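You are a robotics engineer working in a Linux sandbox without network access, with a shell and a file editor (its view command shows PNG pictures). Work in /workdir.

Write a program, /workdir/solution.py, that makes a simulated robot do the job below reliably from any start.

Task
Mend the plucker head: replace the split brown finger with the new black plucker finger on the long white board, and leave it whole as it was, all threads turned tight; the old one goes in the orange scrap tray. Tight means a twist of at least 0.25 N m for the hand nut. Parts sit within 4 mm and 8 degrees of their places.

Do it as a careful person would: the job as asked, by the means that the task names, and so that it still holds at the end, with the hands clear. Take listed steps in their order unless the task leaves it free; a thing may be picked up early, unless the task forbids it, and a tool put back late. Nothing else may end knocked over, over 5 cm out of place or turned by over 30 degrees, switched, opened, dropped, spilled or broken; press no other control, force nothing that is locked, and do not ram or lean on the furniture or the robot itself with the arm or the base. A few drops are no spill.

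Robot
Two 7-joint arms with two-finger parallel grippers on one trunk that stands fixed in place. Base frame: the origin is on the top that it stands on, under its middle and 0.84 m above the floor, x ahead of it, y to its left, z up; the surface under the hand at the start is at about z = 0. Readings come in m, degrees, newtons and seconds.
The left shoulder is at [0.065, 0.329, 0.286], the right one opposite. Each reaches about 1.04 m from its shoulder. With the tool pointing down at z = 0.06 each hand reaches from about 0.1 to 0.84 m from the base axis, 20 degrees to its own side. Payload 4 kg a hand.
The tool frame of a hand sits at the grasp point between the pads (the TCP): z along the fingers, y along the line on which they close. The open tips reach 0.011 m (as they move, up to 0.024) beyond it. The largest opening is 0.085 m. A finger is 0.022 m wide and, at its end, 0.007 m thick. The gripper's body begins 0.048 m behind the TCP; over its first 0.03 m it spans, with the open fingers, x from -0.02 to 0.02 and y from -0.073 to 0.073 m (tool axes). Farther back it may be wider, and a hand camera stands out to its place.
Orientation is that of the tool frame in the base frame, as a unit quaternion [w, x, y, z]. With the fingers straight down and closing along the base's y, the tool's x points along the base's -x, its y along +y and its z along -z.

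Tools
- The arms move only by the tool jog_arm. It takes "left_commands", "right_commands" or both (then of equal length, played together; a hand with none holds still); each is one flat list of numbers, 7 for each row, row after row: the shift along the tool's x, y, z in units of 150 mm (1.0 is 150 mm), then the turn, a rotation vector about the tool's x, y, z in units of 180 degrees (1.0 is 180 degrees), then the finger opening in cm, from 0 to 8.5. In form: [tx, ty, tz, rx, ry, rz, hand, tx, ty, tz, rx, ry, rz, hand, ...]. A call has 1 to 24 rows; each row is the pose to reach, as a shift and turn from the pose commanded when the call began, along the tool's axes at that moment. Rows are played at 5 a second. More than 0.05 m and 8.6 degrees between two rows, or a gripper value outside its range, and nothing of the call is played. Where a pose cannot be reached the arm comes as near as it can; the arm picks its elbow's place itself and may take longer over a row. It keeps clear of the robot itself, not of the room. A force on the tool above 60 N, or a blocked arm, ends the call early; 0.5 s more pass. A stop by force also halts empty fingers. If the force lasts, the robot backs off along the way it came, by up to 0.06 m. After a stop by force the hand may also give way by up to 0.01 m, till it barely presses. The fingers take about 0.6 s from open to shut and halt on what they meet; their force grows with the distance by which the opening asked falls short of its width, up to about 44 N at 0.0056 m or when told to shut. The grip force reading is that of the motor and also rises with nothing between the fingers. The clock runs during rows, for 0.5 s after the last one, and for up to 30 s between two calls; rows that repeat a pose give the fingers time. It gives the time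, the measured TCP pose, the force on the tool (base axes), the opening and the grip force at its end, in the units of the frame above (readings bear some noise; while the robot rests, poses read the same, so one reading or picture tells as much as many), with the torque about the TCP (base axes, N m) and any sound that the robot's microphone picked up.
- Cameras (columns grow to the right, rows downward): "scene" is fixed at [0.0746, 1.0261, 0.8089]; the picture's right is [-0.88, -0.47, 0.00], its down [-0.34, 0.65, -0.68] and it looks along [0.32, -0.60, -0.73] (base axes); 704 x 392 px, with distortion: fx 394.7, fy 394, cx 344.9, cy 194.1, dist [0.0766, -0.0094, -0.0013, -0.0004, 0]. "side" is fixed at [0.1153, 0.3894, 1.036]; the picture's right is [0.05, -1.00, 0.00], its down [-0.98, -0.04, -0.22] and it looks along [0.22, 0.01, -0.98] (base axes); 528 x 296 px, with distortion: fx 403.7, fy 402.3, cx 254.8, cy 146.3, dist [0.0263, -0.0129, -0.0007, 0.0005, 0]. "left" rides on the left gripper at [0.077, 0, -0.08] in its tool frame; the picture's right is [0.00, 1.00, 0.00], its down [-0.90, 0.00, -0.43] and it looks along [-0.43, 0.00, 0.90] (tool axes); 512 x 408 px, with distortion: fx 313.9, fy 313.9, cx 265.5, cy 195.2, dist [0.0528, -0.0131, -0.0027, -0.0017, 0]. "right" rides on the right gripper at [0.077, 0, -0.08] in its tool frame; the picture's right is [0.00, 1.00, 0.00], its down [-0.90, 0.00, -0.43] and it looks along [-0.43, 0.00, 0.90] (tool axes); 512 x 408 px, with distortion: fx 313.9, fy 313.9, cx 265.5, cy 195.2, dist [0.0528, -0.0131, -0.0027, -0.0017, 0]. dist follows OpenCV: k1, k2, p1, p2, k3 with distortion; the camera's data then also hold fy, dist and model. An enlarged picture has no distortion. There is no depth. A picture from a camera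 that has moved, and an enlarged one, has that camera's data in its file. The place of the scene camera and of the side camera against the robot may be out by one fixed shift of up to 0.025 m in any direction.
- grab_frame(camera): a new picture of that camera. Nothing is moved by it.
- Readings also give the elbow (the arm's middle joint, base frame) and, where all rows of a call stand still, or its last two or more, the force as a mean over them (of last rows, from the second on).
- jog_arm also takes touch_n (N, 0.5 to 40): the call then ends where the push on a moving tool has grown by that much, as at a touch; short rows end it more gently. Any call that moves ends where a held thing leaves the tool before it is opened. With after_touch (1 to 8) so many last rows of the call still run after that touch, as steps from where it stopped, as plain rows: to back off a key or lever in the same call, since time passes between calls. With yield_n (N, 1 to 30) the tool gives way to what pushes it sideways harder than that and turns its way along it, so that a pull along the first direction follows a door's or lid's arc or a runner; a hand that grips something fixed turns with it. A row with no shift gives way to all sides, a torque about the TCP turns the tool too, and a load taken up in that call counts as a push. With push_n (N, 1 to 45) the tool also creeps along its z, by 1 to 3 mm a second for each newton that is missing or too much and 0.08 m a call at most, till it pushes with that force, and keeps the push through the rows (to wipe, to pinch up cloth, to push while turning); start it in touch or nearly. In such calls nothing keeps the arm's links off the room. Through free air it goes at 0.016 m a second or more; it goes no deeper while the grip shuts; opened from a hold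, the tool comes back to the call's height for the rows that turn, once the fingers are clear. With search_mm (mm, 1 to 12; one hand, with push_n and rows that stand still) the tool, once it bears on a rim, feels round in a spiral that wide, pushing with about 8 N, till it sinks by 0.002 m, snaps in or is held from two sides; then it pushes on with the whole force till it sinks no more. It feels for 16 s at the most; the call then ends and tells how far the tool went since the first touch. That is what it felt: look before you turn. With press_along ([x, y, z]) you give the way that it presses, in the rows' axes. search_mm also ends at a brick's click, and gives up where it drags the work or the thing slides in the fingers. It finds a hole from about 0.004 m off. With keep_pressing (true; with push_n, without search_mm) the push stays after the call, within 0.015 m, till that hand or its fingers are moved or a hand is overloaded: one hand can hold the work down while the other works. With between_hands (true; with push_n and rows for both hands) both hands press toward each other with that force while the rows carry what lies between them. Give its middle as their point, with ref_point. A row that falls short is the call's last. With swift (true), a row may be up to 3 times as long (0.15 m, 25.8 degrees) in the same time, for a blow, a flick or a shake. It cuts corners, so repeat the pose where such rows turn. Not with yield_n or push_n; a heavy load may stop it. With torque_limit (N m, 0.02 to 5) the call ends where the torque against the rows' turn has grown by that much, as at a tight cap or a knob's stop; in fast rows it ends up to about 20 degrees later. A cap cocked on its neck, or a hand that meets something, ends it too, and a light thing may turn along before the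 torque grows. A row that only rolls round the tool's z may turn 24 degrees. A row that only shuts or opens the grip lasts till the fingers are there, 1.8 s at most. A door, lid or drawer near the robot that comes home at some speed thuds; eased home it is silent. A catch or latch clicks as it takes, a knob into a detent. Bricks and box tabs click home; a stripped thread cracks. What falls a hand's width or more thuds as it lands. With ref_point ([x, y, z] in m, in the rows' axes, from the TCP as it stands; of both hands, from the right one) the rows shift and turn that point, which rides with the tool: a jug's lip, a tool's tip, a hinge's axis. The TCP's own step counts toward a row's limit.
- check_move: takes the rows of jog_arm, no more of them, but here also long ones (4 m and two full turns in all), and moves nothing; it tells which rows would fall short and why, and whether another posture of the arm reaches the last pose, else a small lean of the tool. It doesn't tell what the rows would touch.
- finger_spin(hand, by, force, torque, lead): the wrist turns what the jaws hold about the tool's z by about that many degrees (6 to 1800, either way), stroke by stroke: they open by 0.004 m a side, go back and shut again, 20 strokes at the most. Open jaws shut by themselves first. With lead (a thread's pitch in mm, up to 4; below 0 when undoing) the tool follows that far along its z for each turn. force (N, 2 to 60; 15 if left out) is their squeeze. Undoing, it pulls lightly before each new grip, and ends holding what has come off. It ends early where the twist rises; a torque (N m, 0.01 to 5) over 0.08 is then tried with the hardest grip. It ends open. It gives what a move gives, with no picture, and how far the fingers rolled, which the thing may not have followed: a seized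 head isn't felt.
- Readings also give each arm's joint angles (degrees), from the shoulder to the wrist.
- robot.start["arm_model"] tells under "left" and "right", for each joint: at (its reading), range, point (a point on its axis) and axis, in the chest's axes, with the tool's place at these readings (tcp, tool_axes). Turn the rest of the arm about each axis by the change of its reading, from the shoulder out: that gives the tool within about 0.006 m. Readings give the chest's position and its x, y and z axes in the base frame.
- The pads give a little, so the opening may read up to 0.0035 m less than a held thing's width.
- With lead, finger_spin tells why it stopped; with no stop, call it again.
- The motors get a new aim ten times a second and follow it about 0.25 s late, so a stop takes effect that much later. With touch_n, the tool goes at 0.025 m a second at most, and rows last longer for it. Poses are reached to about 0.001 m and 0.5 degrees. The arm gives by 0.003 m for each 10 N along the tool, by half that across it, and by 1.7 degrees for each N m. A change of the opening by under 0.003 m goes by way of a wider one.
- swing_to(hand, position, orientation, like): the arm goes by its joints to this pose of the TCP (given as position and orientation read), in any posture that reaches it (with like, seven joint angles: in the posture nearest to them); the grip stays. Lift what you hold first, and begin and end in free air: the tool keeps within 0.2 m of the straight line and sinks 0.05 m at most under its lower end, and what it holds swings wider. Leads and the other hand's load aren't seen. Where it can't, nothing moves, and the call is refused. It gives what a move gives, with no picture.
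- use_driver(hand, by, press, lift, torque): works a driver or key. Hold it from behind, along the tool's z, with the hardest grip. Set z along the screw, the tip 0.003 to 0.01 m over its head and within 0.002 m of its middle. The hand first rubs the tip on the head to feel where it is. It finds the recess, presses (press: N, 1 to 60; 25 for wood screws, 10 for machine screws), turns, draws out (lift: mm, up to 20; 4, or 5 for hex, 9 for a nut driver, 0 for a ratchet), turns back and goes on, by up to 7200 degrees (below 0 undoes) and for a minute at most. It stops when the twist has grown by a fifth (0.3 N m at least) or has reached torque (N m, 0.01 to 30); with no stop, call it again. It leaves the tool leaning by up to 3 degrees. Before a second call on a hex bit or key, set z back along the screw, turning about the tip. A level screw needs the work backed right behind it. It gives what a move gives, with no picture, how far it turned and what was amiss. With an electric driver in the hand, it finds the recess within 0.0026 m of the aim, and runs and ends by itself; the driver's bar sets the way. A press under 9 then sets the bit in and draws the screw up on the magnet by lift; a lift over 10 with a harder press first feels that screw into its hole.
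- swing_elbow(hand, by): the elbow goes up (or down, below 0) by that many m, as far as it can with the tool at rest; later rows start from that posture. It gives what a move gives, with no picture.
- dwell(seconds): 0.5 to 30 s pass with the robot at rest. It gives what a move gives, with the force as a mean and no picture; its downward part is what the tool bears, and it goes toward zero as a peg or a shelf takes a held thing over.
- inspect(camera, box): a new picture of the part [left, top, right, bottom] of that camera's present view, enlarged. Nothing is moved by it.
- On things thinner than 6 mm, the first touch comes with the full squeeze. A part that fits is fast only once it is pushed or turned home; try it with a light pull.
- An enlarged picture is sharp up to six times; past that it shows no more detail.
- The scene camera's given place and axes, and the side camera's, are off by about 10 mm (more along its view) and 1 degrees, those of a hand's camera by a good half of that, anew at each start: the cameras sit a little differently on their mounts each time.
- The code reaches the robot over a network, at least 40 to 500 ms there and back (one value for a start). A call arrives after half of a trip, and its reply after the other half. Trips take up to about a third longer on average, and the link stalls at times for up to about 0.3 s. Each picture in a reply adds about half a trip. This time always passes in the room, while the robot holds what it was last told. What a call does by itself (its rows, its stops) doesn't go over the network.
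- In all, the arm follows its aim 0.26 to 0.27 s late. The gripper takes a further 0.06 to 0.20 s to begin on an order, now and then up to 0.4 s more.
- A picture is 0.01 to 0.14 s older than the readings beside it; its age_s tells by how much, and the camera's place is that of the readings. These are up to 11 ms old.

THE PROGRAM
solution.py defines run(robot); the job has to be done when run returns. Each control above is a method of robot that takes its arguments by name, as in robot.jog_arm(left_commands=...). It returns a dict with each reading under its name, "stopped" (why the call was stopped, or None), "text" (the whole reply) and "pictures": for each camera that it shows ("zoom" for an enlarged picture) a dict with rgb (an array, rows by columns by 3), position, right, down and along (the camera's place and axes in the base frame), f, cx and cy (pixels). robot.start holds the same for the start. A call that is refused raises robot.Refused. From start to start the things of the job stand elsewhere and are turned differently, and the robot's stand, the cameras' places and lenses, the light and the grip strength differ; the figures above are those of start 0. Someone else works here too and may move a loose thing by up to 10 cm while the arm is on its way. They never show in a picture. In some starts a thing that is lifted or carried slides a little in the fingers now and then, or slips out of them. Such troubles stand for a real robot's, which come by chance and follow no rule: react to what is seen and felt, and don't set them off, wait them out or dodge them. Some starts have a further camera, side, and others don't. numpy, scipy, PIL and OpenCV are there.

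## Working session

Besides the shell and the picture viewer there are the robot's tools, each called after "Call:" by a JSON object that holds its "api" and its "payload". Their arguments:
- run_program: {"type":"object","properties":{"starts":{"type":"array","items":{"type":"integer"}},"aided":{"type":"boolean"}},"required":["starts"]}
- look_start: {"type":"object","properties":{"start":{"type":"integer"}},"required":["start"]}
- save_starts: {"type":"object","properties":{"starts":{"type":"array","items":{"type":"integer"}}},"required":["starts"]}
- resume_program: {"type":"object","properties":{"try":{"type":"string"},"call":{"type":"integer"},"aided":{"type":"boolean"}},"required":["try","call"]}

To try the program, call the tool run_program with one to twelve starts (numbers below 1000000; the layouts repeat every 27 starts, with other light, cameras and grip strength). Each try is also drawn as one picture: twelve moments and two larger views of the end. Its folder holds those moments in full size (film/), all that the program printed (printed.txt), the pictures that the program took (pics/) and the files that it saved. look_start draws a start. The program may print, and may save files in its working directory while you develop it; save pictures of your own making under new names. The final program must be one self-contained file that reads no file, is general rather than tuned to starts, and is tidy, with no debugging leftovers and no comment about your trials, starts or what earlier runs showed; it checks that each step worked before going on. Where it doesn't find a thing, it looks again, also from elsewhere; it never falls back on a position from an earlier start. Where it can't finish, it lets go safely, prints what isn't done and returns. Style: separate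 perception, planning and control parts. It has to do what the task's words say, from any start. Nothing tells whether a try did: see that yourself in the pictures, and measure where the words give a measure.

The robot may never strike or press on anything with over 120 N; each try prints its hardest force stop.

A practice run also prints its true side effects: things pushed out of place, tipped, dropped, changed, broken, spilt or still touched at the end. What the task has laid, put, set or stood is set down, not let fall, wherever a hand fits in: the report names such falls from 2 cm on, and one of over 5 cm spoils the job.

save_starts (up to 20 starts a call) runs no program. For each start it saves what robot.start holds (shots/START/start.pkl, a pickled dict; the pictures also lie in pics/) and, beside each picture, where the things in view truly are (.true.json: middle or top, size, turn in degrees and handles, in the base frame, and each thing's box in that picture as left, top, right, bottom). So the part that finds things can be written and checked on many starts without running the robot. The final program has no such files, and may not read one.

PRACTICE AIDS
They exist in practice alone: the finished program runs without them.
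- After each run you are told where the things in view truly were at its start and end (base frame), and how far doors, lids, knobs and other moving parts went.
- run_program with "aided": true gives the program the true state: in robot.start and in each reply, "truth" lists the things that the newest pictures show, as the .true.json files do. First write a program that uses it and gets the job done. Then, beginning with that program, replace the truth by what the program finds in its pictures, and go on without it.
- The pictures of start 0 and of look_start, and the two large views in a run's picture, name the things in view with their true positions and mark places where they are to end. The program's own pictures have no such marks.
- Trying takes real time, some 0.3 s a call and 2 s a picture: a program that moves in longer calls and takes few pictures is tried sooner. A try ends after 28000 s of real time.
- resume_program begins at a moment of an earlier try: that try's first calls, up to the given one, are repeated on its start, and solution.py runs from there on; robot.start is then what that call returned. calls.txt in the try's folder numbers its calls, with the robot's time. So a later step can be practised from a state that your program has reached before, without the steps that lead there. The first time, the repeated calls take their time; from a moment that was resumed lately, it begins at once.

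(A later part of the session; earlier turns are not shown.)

View /workdir/tmp/a.png

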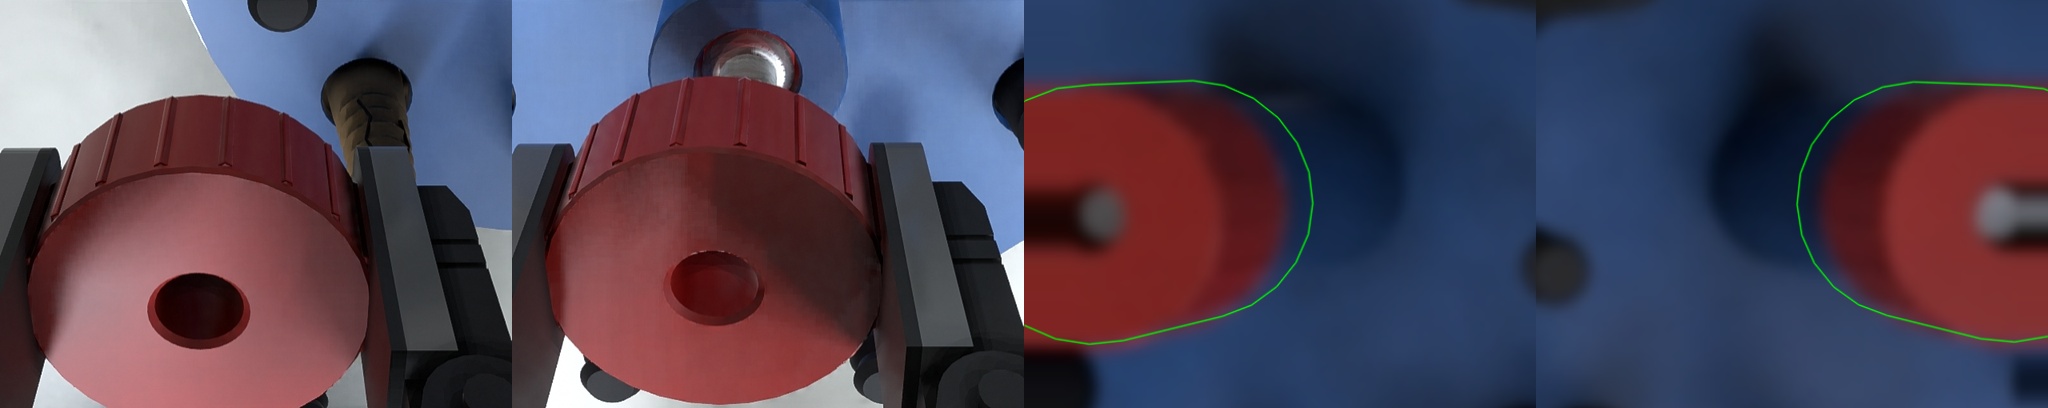

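```bash
cd /workdir && wc -l src/*.py && cat src/a_base.py
```

```text
  275 src/a_base.py
  351 src/b_view.py
  243 src/c_plan.py
  154 src/d_arm.py
  362 src/e_job.py
 1385 total
"""Mend the plucker head: swap its split brown finger for the new black one.

The left arm does the work and sees with its hand camera. The program looks over the bench,
picks the next step from what it sees, does it and looks again, so that a part that slipped
or was moved is simply found anew. Sections: geometry, perception, planning, control, job.
Lengths are in metres and angles in degrees unless a name says otherwise.
"""
from dataclasses import dataclass, field
from itertools import islice, product

import cv2
import numpy as np
from scipy.ndimage import map_coordinates
from scipy.optimize import least_squares
from scipy.spatial.transform import Rotation


class Setback(Exception):
    """A step went wrong in a way that looking again may put right."""


# ======================================================================================
# Geometry: poses, the shapes of the parts and of the hand, and what is known of the bench
# ======================================================================================

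UP = np.array([0.0, 0.0, 1.0])
FINGERS_DOWN = np.diag([1.0, -1.0, -1.0])


def rotation(vector):
    """Matrix of a rotation vector."""
    return cv2.Rodrigues(np.radians(np.asarray(vector, float)))[0]


def rotation_vector(matrix):
    return Rotation.from_matrix(matrix).as_rotvec(degrees=True)


def attitude(tilt, towards):
    """Rotation that tips the z axis towards a bearing and keeps the y axis level."""
    return rotation(towards * UP) @ rotation([0, tilt, 0])


def heading(angle):
    """Level unit vector at this bearing."""
    return np.array([np.cos(np.radians(angle)), np.sin(np.radians(angle)), 0.0])


def bearing(vector):
    return np.degrees(np.arctan2(vector[1], vector[0]))


def wrap(angle, period=360.0):
    return (angle + period / 2) % period - period / 2


def level_distance(a, b):
    return np.hypot(a[0] - b[0], a[1] - b[1])


@dataclass
class Pose:
    """A place and a rotation. A part's own z is its axis, pointing to its top."""
    p: np.ndarray = field(default_factory=lambda: np.zeros(3))
    R: np.ndarray = field(default_factory=lambda: np.eye(3))

    def __matmul__(self, other):
        return Pose(self.apply(other.p), self.R @ other.R)

    def apply(self, points):
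        return np.asarray(points) @ self.R.T + self.p

    def inverse(self):
        return Pose(-self.R.T @ self.p, self.R.T)

    def nudged(self, change):
        """Shifted by change[:3] and turned about its own place by change[3:]."""
        return Pose(self.p + change[:3], rotation(change[3:]) @ self.R)

    def spun(self, angle):
        """Turned about its own axis."""
        return Pose(self.p, self.R @ rotation(angle * UP))

    @property
    def axis(self):
        return self.R[:, 2]

    @property
    def tilt(self):
        return np.degrees(np.arccos(np.clip(self.R[2, 2], -1, 1)))

    @property
    def spin(self):
        return bearing(self.R[:, 0])


def tool_rotation(yaw, lean):
    """The tool pointing down with its camera towards yaw, its tips leaning that same way."""
    return attitude(-lean, yaw) @ FINGERS_DOWN


def stance_of(tool, near):
    """A tool pose as six numbers that blend well: place, lean as a level rotation vector, yaw.

    The yaw is counted through full turns, as the wrist does, and taken nearest to `near`.
    """
    lean = (180 - tool.tilt) * heading(bearing(tool.axis) - 90)
    yaw = bearing(rotation(-lean) @ tool.R[:, 0])
    return np.r_[tool.p, lean[:2], near + wrap(yaw - near)]


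def pose_of(stance):
    return Pose(stance[:3], rotation([*stance[3:5], 0]) @ rotation(stance[5] * UP) @ FINGERS_DOWN)


def raised(stance, height):
    return stance + [0, 0, height, 0, 0, 0]


def blend(start, goal, step, turn=7.0):
    """Stances on the straight way to the goal, no more than a step and a turn apart."""
    change = goal - start
    count = int(np.ceil(max(np.linalg.norm(change[:3]) / step, np.linalg.norm(change[3:]) / turn, 1)))
    return np.linspace(start, goal, count + 1)[1:]


def circle(radius, z, centre=(0, 0), count=24):
    angle = np.linspace(0, 2 * np.pi, count, endpoint=False)
    return np.c_[centre[0] + radius * np.cos(angle), centre[1] + radius * np.sin(angle), np.full(count, z)]


@dataclass(eq=False)
class Shape:
    """Something turned: convex sections (z0, r0, z1, r1) along its axis, perhaps with holes."""
    name: str
    colour: str
    sections: list
    holes: list = ()
    copies: list = ((0, 0),)

    def __post_init__(self):
        self.pieces = [np.vstack([circle(r, z, centre, 64 if r > 0.05 else 24) for z, r in ((z0, r0), (z1, r1))])
                       for centre in self.copies for z0, r0, z1, r1 in self.sections]
        self.points = np.vstack([*self.pieces, *self.holes])
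        self.radius = np.linalg.norm(self.points[:, :2], axis=1).max()

    def lowest(self, pose):
        return pose.apply(self.points)[:, 2].min()

    def resting(self, place, turn):
        """The pose with this rotation that just touches the level surface at the place."""
        return Pose(place - UP * self.lowest(Pose(R=turn)), turn)


@dataclass(eq=False)
class Part(Shape):
    """A shape that the hand moves."""
    width: float = 0.0      # between the pads
    pinch: float = 0.0      # where on its axis the pads aim
    backs: tuple = ()       # how far the TCP may stay behind that point, best first
    slant: int = 0          # the most that the tool may slant against its axis
    seat: float = 0.0       # height of its middle above the hub's underside when fitted
    entry: float = 0.0      # how far it slides down into that seat
    lying: int = 0          # its tilt when it lies on its side
    attitudes: list = ()    # ways that it may come to rest

    def grips(self, slant=180):
        """Poses of the part in the tool frame, the most natural first."""
        most = min(slant, self.slant)
        for angle, back in product(sorted(range(-most, most + 1, 5), key=abs), self.backs):
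            turn = tool_rotation(0, angle)
            yield Pose(self.pinch * UP - back * turn[:, 2], turn).inverse()


SOCKETS = [0.068 * heading(45 * k)[:2] for k in range(8)]
THREAD_PITCH, THREAD_LENGTH = 0.0015, 0.009
TRAY_SIZE, TRAY_FLOOR, TRAY_RIM = np.array([0.164, 0.124]), 0.004, 0.034
BOARD_THICKNESS = 0.014

FINGER = dict(sections=[(-0.035, 0.0085, -0.021, 0.0085), (-0.021, 0.013, -0.015, 0.013),
                        (-0.015, 0.0095, 0.035, 0.006)],
              width=0.017, pinch=0.006, backs=(0.014, 0.018, 0.022), slant=135, seat=0.050, entry=0.014, lying=98,
              attitudes=[np.eye(3)] + [attitude(98, way) for way in range(0, 360, 30)]
              + [attitude(50, way) for way in range(0, 360, 60)])
NEW = Part("new finger", "black", **FINGER)
OLD = Part("split finger", "brown", **FINGER)
NUT = Part("hand nut", "red", [(-0.011, 0.0208, 0.011, 0.0208)],
           width=0.041, backs=(0.013, 0.017, 0.021), slant=135, seat=0.086, entry=0.018, lying=90,
           attitudes=[np.eye(3)] + [attitude(90, way) for way in range(0, 180, 30)]
           + [attitude(40, way) for way in range(0, 360, 60)])
PLATE = Part("finger plate", "blue", [(-0.020, 0.092, -0.016, 0.092), (-0.016, 0.017, 0.020, 0.017)],
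             holes=[circle(0.0105, -0.018, socket) for socket in SOCKETS],
             width=0.034, pinch=0.002, backs=(0.015,), slant=30, seat=0.055, entry=0.058,
             attitudes=[attitude(0, spin) for spin in (0, 15, 30)])
DISC = Shape("plate without its holes", PLATE.colour, PLATE.sections)

# The hub's origin is the middle of its underside; its x axis points to the socket to be mended.
HUB = Shape("hub", "steel", [(0.0, 0.095, 0.029, 0.095), (0.029, 0.007, 0.093, 0.007)])
BARE_FINGER = [(0.029, 0.013, 0.035, 0.013), (0.035, 0.0095, 0.085, 0.006)]
COVERED_FINGER = [(0.039, 0.0095, 0.085, 0.006)]


def fingers_in(sockets, covered):
    """What shows of the fingers in these sockets, with or without the plate over them."""
    return Shape("fingers", "finger", COVERED_FINGER if covered else BARE_FINGER, copies=[SOCKETS[k] for k in sockets])


def tip_reach(width):
    """How far the jaws reach beyond the TCP at this opening."""
    return np.interp(width, [0.016, 0.03, 0.04, 0.06, 0.085], [0.024, 0.0233, 0.0223, 0.0187, 0.011])


def jaw_pieces(width):
    """Convex pieces of both jaws in the tool frame, each as the corners of two rectangles."""
    half, tip = width / 2, tip_reach(width)
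    lofts = [((tip, 0.011, half, half + 0.0075), (tip - 0.038, 0.011, half, half + 0.0075)),
             ((tip - 0.010, 0.009, half, half + 0.013), (tip - 0.046, 0.014, half + 0.002, half + 0.022)),
             ((tip - 0.040, 0.014, half + 0.002, half + 0.024), (-0.062, 0.020, 0.004, min(0.073, half + 0.056)))]
    return [np.array([(sx * x, side * y, z) for z, x, *ys in loft for y in ys for sx in (-1, 1)])
            for loft in lofts for side in (-1, 1)]


def hand_points(width):
    """Points on the outside of the hand in the tool frame: jaws, palm, body, camera and wrist."""
    points = []
    for near, far in (piece.reshape(2, 2, 2, 3) for piece in jaw_pieces(width)):
        corners = np.linspace(near, far, 5)
        points.append(np.linspace(corners[:, :, 0], corners[:, :, 1], 3).reshape(-1, 3))
    points.append(list(product((-0.02, 0, 0.02), np.linspace(-0.03, 0.03, 7), [-0.048])))
    points.append(list(product((0.05, 0.078, 0.106), (-0.022, 0, 0.022), (-0.07, -0.11))))
    points += [circle(0.042, -0.08), circle(0.048, -0.13), circle(0.06, -0.17, (0.03, 0)), circle(0.05, -0.25)]
    return np.vstack(points)


@dataclass
class Bench:
    """What is known of the things on the bench. A part that is missing from `parts` is not known."""
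    hub: Pose = None
    tray: Pose = None
    parts: dict = field(default_factory=dict)
    room: np.ndarray = None     # rows of x, y and the distance from there to anything but bare board
    tight: bool = True

    @property
    def level(self):
        """Height of the board."""
        return self.hub.p[2] if self.hub else BOARD_THICKNESS

    def seat(self, part):
        """The pose of a part when it is fitted."""
        centre = SOCKETS[0] if part in (OLD, NEW) else (0, 0)
        return self.hub @ Pose(np.array([*centre, part.seat]))

    def fitted(self, part, above=0.004):
        """Whether the part sits in its seat, or straight over it by no more than `above`."""
        pose, seat = self.parts.get(part), self.seat(part)
        return (pose is not None and pose.tilt < 8 and level_distance(pose.p, seat.p) < 0.004
                and pose.p[2] - seat.p[2] < above)

    def lies_on(self, part, base):
        """Whether the part is on the hub or the plate, whichever is given."""
        pose, under = self.parts.get(part), self.hub if base is HUB else self.parts.get(base)
        return (pose is not None and under is not None and level_distance(pose.p, under.p) < base.radius
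                and pose.p[2] > base.lowest(under))

    def in_tray(self, part):
        pose = self.parts.get(part)
        return pose is not None and (np.abs(self.tray.inverse().apply(pose.p)) < [*TRAY_SIZE / 2, 0.045]).all()

    def things(self, but=()):
        """Shapes and poses of the known things, with the seven sound fingers as one."""
        known = [(part, pose) for part, pose in self.parts.items() if part not in but]
        if self.hub and HUB not in but:
            known += [(HUB, self.hub), (fingers_in(range(1, 8), self.fitted(PLATE)), self.hub)]
        return known
```

```bash
cd /workdir && cat src/b_view.py
```

```text
# ======================================================================================
# Perception: colour classes, outlines, and fitting the parts' shapes to them
# ======================================================================================

GOOD_MATCH, SURE_MATCH = 0.62, 0.74


def grown(mask, pixels):
    kernel = cv2.getStructuringElement(cv2.MORPH_ELLIPSE, (2 * pixels + 1,) * 2)
    return cv2.dilate(mask.astype(np.uint8), kernel).astype(bool)


def balanced(rgb):
    """The picture, smoothed and scaled so that its white surfaces come out as 1, 1, 1."""
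    image = cv2.GaussianBlur(rgb.astype(np.float32), (0, 0), 0.8)
    high, low = image.max(2), image.min(2)
    pale = (low > 0.7 * high) & (high > 0.5 * np.percentile(high, 90))
    unclipped = pale & (high < 245)
    cast = np.median(image[unclipped], 0) if unclipped.sum() > 500 else np.ones(3)
    white = np.percentile(high[pale], 70) if pale.sum() > 500 else 200.0
    return image * (cast.mean() / cast / white).astype(np.float32)


def colour_classes(image):
    """Masks of the colours in the job."""
    hue, _, value = cv2.split(cv2.cvtColor(image, cv2.COLOR_RGB2HSV))
    strength = (value - image.min(2)) / (value + 0.05)
    around = cv2.morphologyEx(value, cv2.MORPH_CLOSE, np.ones((61, 61), np.uint8))
    warm = np.abs(hue - 30) < 18
    classes = {"blue": (np.abs(hue - 218) < 22) & (strength > 0.27),
               "red": (np.abs(wrap(hue + 12)) < 24) & (strength > 0.24),
               "orange": warm & ((strength > 0.5) | (strength > 0.3) & (value > 0.65))}
    dark = ((value < 0.17) | (value < 0.33) & (value < 0.6 * around)) & ~(classes["blue"] | classes["red"])
    classes["brown"] = warm & (strength > 0.14) & (value < 0.65) & ~classes["orange"]
    classes["black"] = dark & ~(warm & (strength > 0.22))
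    classes["finger"] = dark | classes["brown"] & (strength > 0.22)
    contrast = np.linalg.norm(np.gradient(cv2.GaussianBlur(value, (0, 0), 1.2)), axis=0) / value.clip(0.05)
    classes["bare"] = (value > 0.45) & (strength < 0.15) & (contrast < 0.03)
    return classes


class Camera:
    """The hand camera: its lens, and its mount in the tool frame."""

    def __init__(self, picture, tool):
        self.K = np.array([[picture["f"], 0, picture["cx"]],
                           [0, picture.get("fy", picture["f"]), picture["cy"]], [0, 0, 1]])
        self.size = picture["rgb"].shape[:2]
        self.maps = cv2.initUndistortRectifyMap(self.K, np.array(picture.get("dist", np.zeros(5))), None,
                                                self.K, self.size[::-1], cv2.CV_32FC1)
        self.valid = ~grown(cv2.remap(np.ones(self.size, np.uint8), *self.maps, cv2.INTER_NEAREST) == 0, 2)
        axes = np.c_[picture["right"], picture["down"], picture["along"]]
        self.mount = tool.inverse() @ Pose(np.array(picture["position"]), Rotation.from_matrix(axes).as_matrix())


class View:
    """One picture of the hand camera, free of distortion, with the hand's state at that time."""

    def __init__(self, camera, rgb, tool, width):
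        self.camera, self.tool, self.eye = camera, tool, tool @ camera.mount
        self.image = balanced(cv2.remap(np.ascontiguousarray(rgb), *camera.maps, cv2.INTER_LINEAR,
                                        borderMode=cv2.BORDER_REPLICATE))
        self.classes = colour_classes(self.image)
        self.open = camera.valid & ~grown(self.paint([tool.apply(piece) for piece in jaw_pieces(width)]), 3)

    def project(self, points):
        local = (points - self.eye.p) @ self.eye.R
        return local[..., :2] / np.maximum(local[..., 2:], 0.01) * np.diag(self.camera.K)[:2] + self.camera.K[:2, 2]

    def on_plane(self, pixel, height):
        """Where the pixel's ray meets the level plane at this height."""
        ray = self.eye.R @ np.linalg.solve(self.camera.K, [*pixel, 1.0])
        return self.eye.p + ray * (height - self.eye.p[2]) / min(ray[2], -1e-3)

    def scale(self, place):
        """Pixels to the metre at this place."""
        return self.camera.K[0, 0] / np.linalg.norm(place - self.eye.p)

    def outline(self, points):
        pixels = self.project(points)
        return pixels[cv2.convexHull(pixels.astype(np.float32), returnPoints=False)[:, 0]]

    def paint(self, pieces, holes=()):
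        """Mask of the pixels that these convex pieces cover."""
        mask = np.zeros(self.camera.size, np.uint8)
        for group, value in ((pieces, 1), (holes, 0)):
            for piece in group:
                cv2.fillConvexPoly(mask, np.round(self.outline(piece) * 8).astype(np.int32), value, cv2.LINE_8, 3)
        return mask

    def silhouette(self, shape, pose):
        return self.paint(map(pose.apply, shape.pieces), map(pose.apply, shape.holes))

    def gaps(self, shape, pose, pixels):
        """Signed distance in pixels from the shape's silhouette, negative inside it."""
        def gap(points):
            corners = self.outline(pose.apply(points))
            side = np.roll(corners, -1, 0) - corners
            normal = side[:, ::-1] * [1, -1] / (np.linalg.norm(side, axis=1, keepdims=True) + 1e-9)
            return (pixels @ normal.T - (normal * corners).sum(1)).max(1)
        solid = np.min([gap(piece) for piece in shape.pieces], 0)
        return np.max([solid] + [-gap(hole) for hole in shape.holes], 0)


class Sight:
    """What a view shows of one colour, leaving out the jaws and the small things that are known."""

    def __init__(self, view, colour, things=()):
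        self.view, self.open = view, view.open.copy()
        for shape, pose in things:
            if shape not in (HUB, PLATE):
                self.open &= ~grown(view.silhouette(shape, pose), 3)
        self.mask = cv2.medianBlur(view.classes[colour].astype(np.uint8), 3)
        self.edges = self._edges()

    def _edges(self):
        """Border pixels of the colour, each moved to where the picture changes most."""
        border = np.array(np.nonzero((self.mask > cv2.erode(self.mask, np.ones((3, 3), np.uint8))) & self.open))
        slope = np.array(np.gradient(cv2.GaussianBlur(self.mask.astype(np.float32), (0, 0), 1.5)))
        slope = slope[:, border[0], border[1]]
        normal = -slope / (np.linalg.norm(slope, axis=0) + 1e-9)
        steps = np.arange(-2.5, 3.6, 0.5)
        line = border[:, :, None] + normal[:, :, None] * steps
        profile = np.stack([map_coordinates(self.view.image[..., c], line, order=1, mode="nearest")
                            for c in range(3)], -1)
        change = np.linalg.norm(profile[:, 2:] - profile[:, :-2], axis=-1) ** 4 + 1e-12
        return (border + normal * (change @ steps[1:-1] / change.sum(1)))[::-1].T

    def edges_near(self, shape, pose, gate, most=160):
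        pixels = self.edges[np.abs(self.view.gaps(shape, pose, self.edges)) < gate]
        return pixels[np.linspace(0, len(pixels) - 1, min(most, len(pixels))).astype(int)]

    def blobs(self):
        """Middle and area of each patch of the colour."""
        solid = cv2.morphologyEx(self.mask & self.open, cv2.MORPH_OPEN, np.ones((5, 5), np.uint8))
        contours = cv2.findContours(solid, cv2.RETR_EXTERNAL, cv2.CHAIN_APPROX_SIMPLE)[0]
        moments = [cv2.moments(cv2.convexHull(contour)) for contour in contours]
        return [(np.array([m["m10"], m["m01"]]) / m["m00"], m["m00"]) for m in moments]

    def tally(self, shape, pose):
        """Counts of pixels inside the silhouette and on a rim round it: all, and those of the colour."""
        inside = self.view.silhouette(shape, pose)
        x, y, width, height = cv2.boundingRect(inside)
        window = np.s_[max(y - 6, 0):y + height + 6, max(x - 6, 0):x + width + 6]
        inside, visible, colour = inside[window] > 0, self.open[window], self.mask[window] > 0
        rim = grown(inside, 5) & ~grown(inside, 1)
        return np.array([np.count_nonzero(area & visible & kind) for area in (inside, rim) for kind in (True, colour)])


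def match(shape, pose, sights):
    """How well the shape explains the pictures: 1 if it is all of its colour and its rim is not."""
    inside, hits, rim, spills = sum(sight.tally(shape, pose) for sight in sights)
    return hits / (inside + 20) - spills / (rim + 1)


def misfit(seen, gate):
    """Residuals of (view, shape, pose, pixels) that grow only slowly for stray edges."""
    gaps = np.concatenate([view.gaps(shape, pose, pixels) for view, shape, pose, pixels in seen]) / (gate / 4)
    return 0.75 * np.sign(gaps) * np.sqrt(np.log1p(gaps ** 2))


def fit_pose(shape, guess, sights, spread, axes=np.eye(3)):
    """The pose near the guess whose silhouettes lie on the colour's edges in all the pictures.

    spread says how far the guess may be off in each shift and turn along the axes.
    """
    def pose(x):
        return guess.nudged(((x * spread).reshape(2, 3) @ axes.T).ravel())

    x = np.zeros(6)
    widest = max(spread[:3]) * max(sight.view.scale(guess.p) for sight in sights)
    for gate in np.geomspace(max(1.3 * widest, 8), 3, 3):
        edges = [(sight.view, sight.edges_near(shape, pose(x), gate)) for sight in sights]
        x = least_squares(lambda x: np.r_[x, misfit([(view, shape, pose(x), pixels) for view, pixels in edges], gate)],
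                          x, max_nfev=12, ftol=1e-3).x
    return pose(x)


def find_whole_head(views, level):
    """Roughly where the head stands on the board: a plate with a nut over it, both at their heights."""
    blues, reds = ([Sight(view, part.colour) for view in views] for part in (PLATE, NUT))
    places = [np.r_[sight.view.on_plane(middle, level + PLATE.seat - 0.016)[:2], level]
              for sight in blues for middle, _ in sight.blobs()]
    scores = [match(DISC, Pose(place + PLATE.seat * UP), blues) + match(NUT, Pose(place + NUT.seat * UP), reds)
              for place in places]
    return places[np.argmax(scores)] if max(scores, default=0) > 0.6 else None


def calibrate(camera, views, head):
    """Fit the camera's mount to views of the whole head from several sides; returns the head's exact place."""
    shapes = [DISC, NUT]
    sights = [(k, Sight(view, shape.colour)) for view in views for k, shape in enumerate(shapes)]
    spread, mount = np.r_[[0.006] * 3, [0.6] * 3, [0.02, 0.02, 0.02, 0, 0, 0] * 2], camera.mount

    def poses(x):
        change = (x * spread).reshape(3, 6)
        camera.mount = mount.nudged(change[0])
        for view in views:
            view.eye = view.tool @ camera.mount
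        return [Pose(head + part.seat * UP).nudged(change[k]) for k, part in ((1, PLATE), (2, NUT))]

    def residuals(x):
        now = poses(x)
        return np.r_[x, misfit([(view, shapes[k], now[k], pixels) for view, k, pixels in edges], gate)]

    x = np.zeros(len(spread))
    for gate in (30, 12, 5, 3):
        edges = [(sight.view, k, sight.edges_near(shapes[k], poses(x)[k], gate)) for k, sight in sights]
        x = least_squares(residuals, x, max_nfev=12, ftol=1e-3).x
    return poses(x)[0].p - PLATE.seat * UP


def settled(part, pose):
    """The pose in the nearest attitude in which the part rests on a level surface."""
    if part is PLATE:
        return Pose(pose.p, attitude(0, pose.spin))
    tilt = min((0, part.lying, 180) if part is NUT else (0, part.lying), key=lambda tilt: abs(tilt - pose.tilt))
    return Pose(pose.p, attitude(tilt, bearing(pose.axis)))


def supports(part, place, bench):
    """Heights at which the underside of a part at this place can be."""
    heights = [bench.level - BOARD_THICKNESS, bench.level]
    bases = [pose for shape, pose in bench.things(but=[part]) if shape in (HUB, PLATE)]
    if not bench.hub or any(level_distance(place, pose.p) < HUB.radius + 0.025 for pose in bases):
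        heights += list(bench.level + np.arange(0.015, 0.1, 0.015))
    return heights


def guesses_from_blob(part, sights, sight, middle, bench):
    """The likeliest few resting poses of a part that shows as a patch with this middle."""
    best = []
    for turn in part.attitudes:
        rise = -part.lowest(Pose(R=turn))
        poses = [Pose(sight.view.on_plane(middle, height + rise), turn) for height in supports(
            part, sight.view.on_plane(middle, bench.level + 0.04), bench)]
        best.append(max(((match(part, pose, sights), pose) for pose in poses), key=lambda pair: pair[0]))
    return [pose for score, pose in sorted(best, key=lambda pair: -pair[0])[:3] if score > 0.25]


def find_part(part, views, bench, expected=None):
    """Poses where the views show the part, best first. The expected pose is tried first."""
    sights = [Sight(view, part.colour, bench.things(but=[part])) for view in views]

    def rated(pose):
        heights = supports(part, pose.p, bench)
        rests = heights[0] - 0.008 < part.lowest(pose) < heights[-1] + 0.012
        return match(part, pose, sights) * rests

    def fitted(guess):
        """Score and pose; a part is taken to lean on something only if that fits clearly better."""
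        level = fit_pose(part, settled(part, guess), sights, [0.01, 0.01, 0.01, 0, 0, 10])
        leaning = fit_pose(part, guess, sights, [0.01, 0.01, 0.01, 15, 15, 15])
        return max((rated(level), level), (rated(leaning) - 0.07, leaning), key=lambda pair: pair[0])

    found = [fitted(expected)] if expected else []
    if found and found[0][0] > SURE_MATCH:
        return [found[0][1]]
    for sight in sights:
        for middle, area in sight.blobs():
            place = sight.view.on_plane(middle, bench.level + 0.03)
            size = area / (np.pi * (part.radius * sight.view.scale(place)) ** 2)
            known = any(score > SURE_MATCH and level_distance(place, pose.p) < 0.02 for score, pose in found)
            if 0.3 < size < 5 and on_bench(place) and not known:
                found += [fitted(guess) for guess in guesses_from_blob(part, sights, sight, middle, bench)]
    poses = []
    for score, pose in sorted(found, key=lambda pair: -pair[0]):
        if score > GOOD_MATCH and all(level_distance(pose.p, other.p) > 0.03 for other in poses):
            poses.append(pose)
    return poses


def on_bench(place):
    """Whether a place is on the part of the counter that the left hand can work on."""
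    return 0.12 < place[0] < 0.62 and -0.06 < place[1] < 0.96


def nut_way_up(pose, views, expected):
    """The nut's pose with its axis through its top. A brass ring marks the underside."""
    brass = []
    for view, end in product(views, (-1, 1)):
        line = view.eye.p - pose.p
        if end * pose.axis @ line > 0.5 * np.linalg.norm(line):
            face = view.paint([pose.apply(circle(0.0085, end * 0.011))], [pose.apply(circle(0.005, end * 0.011))])
            seen = view.open & (face > 0)
            if seen.sum() > 20:
                brass.append(end * (0.5 - view.classes["red"][seen].mean()))
    flipped = np.mean(brass) > 0 if brass else expected is not None and expected.axis @ pose.axis < 0
    return Pose(pose.p, pose.R @ FINGERS_DOWN) if flipped else pose


def find_hub(views, bench, guess, covered):
    """The hub's pose from its ring of fingers, spun like the guess as nearly as the ring allows."""
    loose = [(part, pose) for part, pose in bench.parts.items() if not bench.fitted(part) or part is NUT]
    sights = [Sight(view, "finger", loose) for view in views]
    ring, sound = fingers_in(range(8), covered), fingers_in(range(1, 8), covered)
    spread = [0.005, 0.005, 0, 0, 0, 4]
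    hub = fit_pose(ring, guess, sights, spread)
    if match(sound, hub, sights) < GOOD_MATCH:
        places = sorted((sights[0].view.on_plane(middle, guess.p[2] + 0.05) for middle, _ in sights[0].blobs()),
                        key=lambda place: abs(level_distance(place, guess.p) - 0.068))[:4]
        hubs = [Pose(place - 0.068 * heading(way) - 0.05 * UP, attitude(0, guess.spin + wrap(way - guess.spin, 45)))
                for place in places for way in range(0, 360, 6)]
        hub = fit_pose(ring, max([hub] + hubs, key=lambda pose: match(ring, pose, sights)), sights, spread)
    return hub if match(ring, hub, sights) > 0.5 else None


def read_sockets(views, hub, covered):
    """For each socket, how much of a finger shows there and how much of that is brown."""
    shares = []
    for colour in ("finger", "brown"):
        sights = [Sight(view, colour) for view in views]
        tallies = [sum(sight.tally(fingers_in([k], covered), hub) for sight in sights) for k in range(8)]
        shares.append(np.array([hits / max(inside, 1) for inside, hits, _, _ in tallies]))
    return shares


def find_tray(views, bench):
    """The pose of the tray's underside, with x along its length, if a view shows all of it."""
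    trays = []
    for view in views:
        mask = cv2.morphologyEx(view.classes["orange"].astype(np.uint8), cv2.MORPH_OPEN, np.ones((3, 3), np.uint8))
        for contour in cv2.findContours(grown(mask & view.open, 1).astype(np.uint8), cv2.RETR_EXTERNAL,
                                        cv2.CHAIN_APPROX_SIMPLE)[0]:
            rim = np.array([view.on_plane(pixel, bench.level + TRAY_RIM)[:2] for pixel in cv2.convexHull(contour)[:, 0]])
            middle, size, angle = cv2.minAreaRect(rim.astype(np.float32))
            error = np.abs(np.sort(size)[::-1] - TRAY_SIZE).max()
            if error < 0.02 and on_bench(middle):
                trays.append((error, Pose(np.r_[middle, bench.level], attitude(0, angle + 90 * (size[0] < size[1])))))
    return min(trays, key=lambda pair: pair[0])[1] if trays else None


def measure_room(views, level, cell=0.005):
    """Rows of x, y and the distance from there to the nearest place that no view shows as bare."""
    grid = np.stack([*np.mgrid[0.1:0.6:cell, -0.1:1.0:cell]], -1)
    bare = np.zeros(grid.shape[:2], np.uint8)
    for view in views:
        pixels = view.project(np.dstack([grid, np.full(bare.shape, level)])).astype(np.float32)
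        mask = ~grown(~(view.classes["bare"] & view.open), 5)
        bare |= cv2.remap(mask.astype(np.uint8), pixels[..., 0], pixels[..., 1], cv2.INTER_NEAREST)
    return np.dstack([grid, cell * cv2.distanceTransform(bare, cv2.DIST_L2, 5)])[::2, ::2].reshape(-1, 3)


def check_grip(part, grip, view, bench):
    """The part's pose in the tool frame as the view shows it, or None if it does not show it well."""
    sights = [Sight(view, part.colour, bench.things(but=[part]))]
    spread = [0.005, 0.0004, 0.003, 1.5, 3, 2] if part is PLATE else [0.005, 0.0004, 0.002, 2, 8, 0]
    pose = fit_pose(part, view.tool @ grip, sights, spread, view.tool.R)
    return view.tool.inverse() @ pose if match(part, pose, sights) > GOOD_MATCH else None
```

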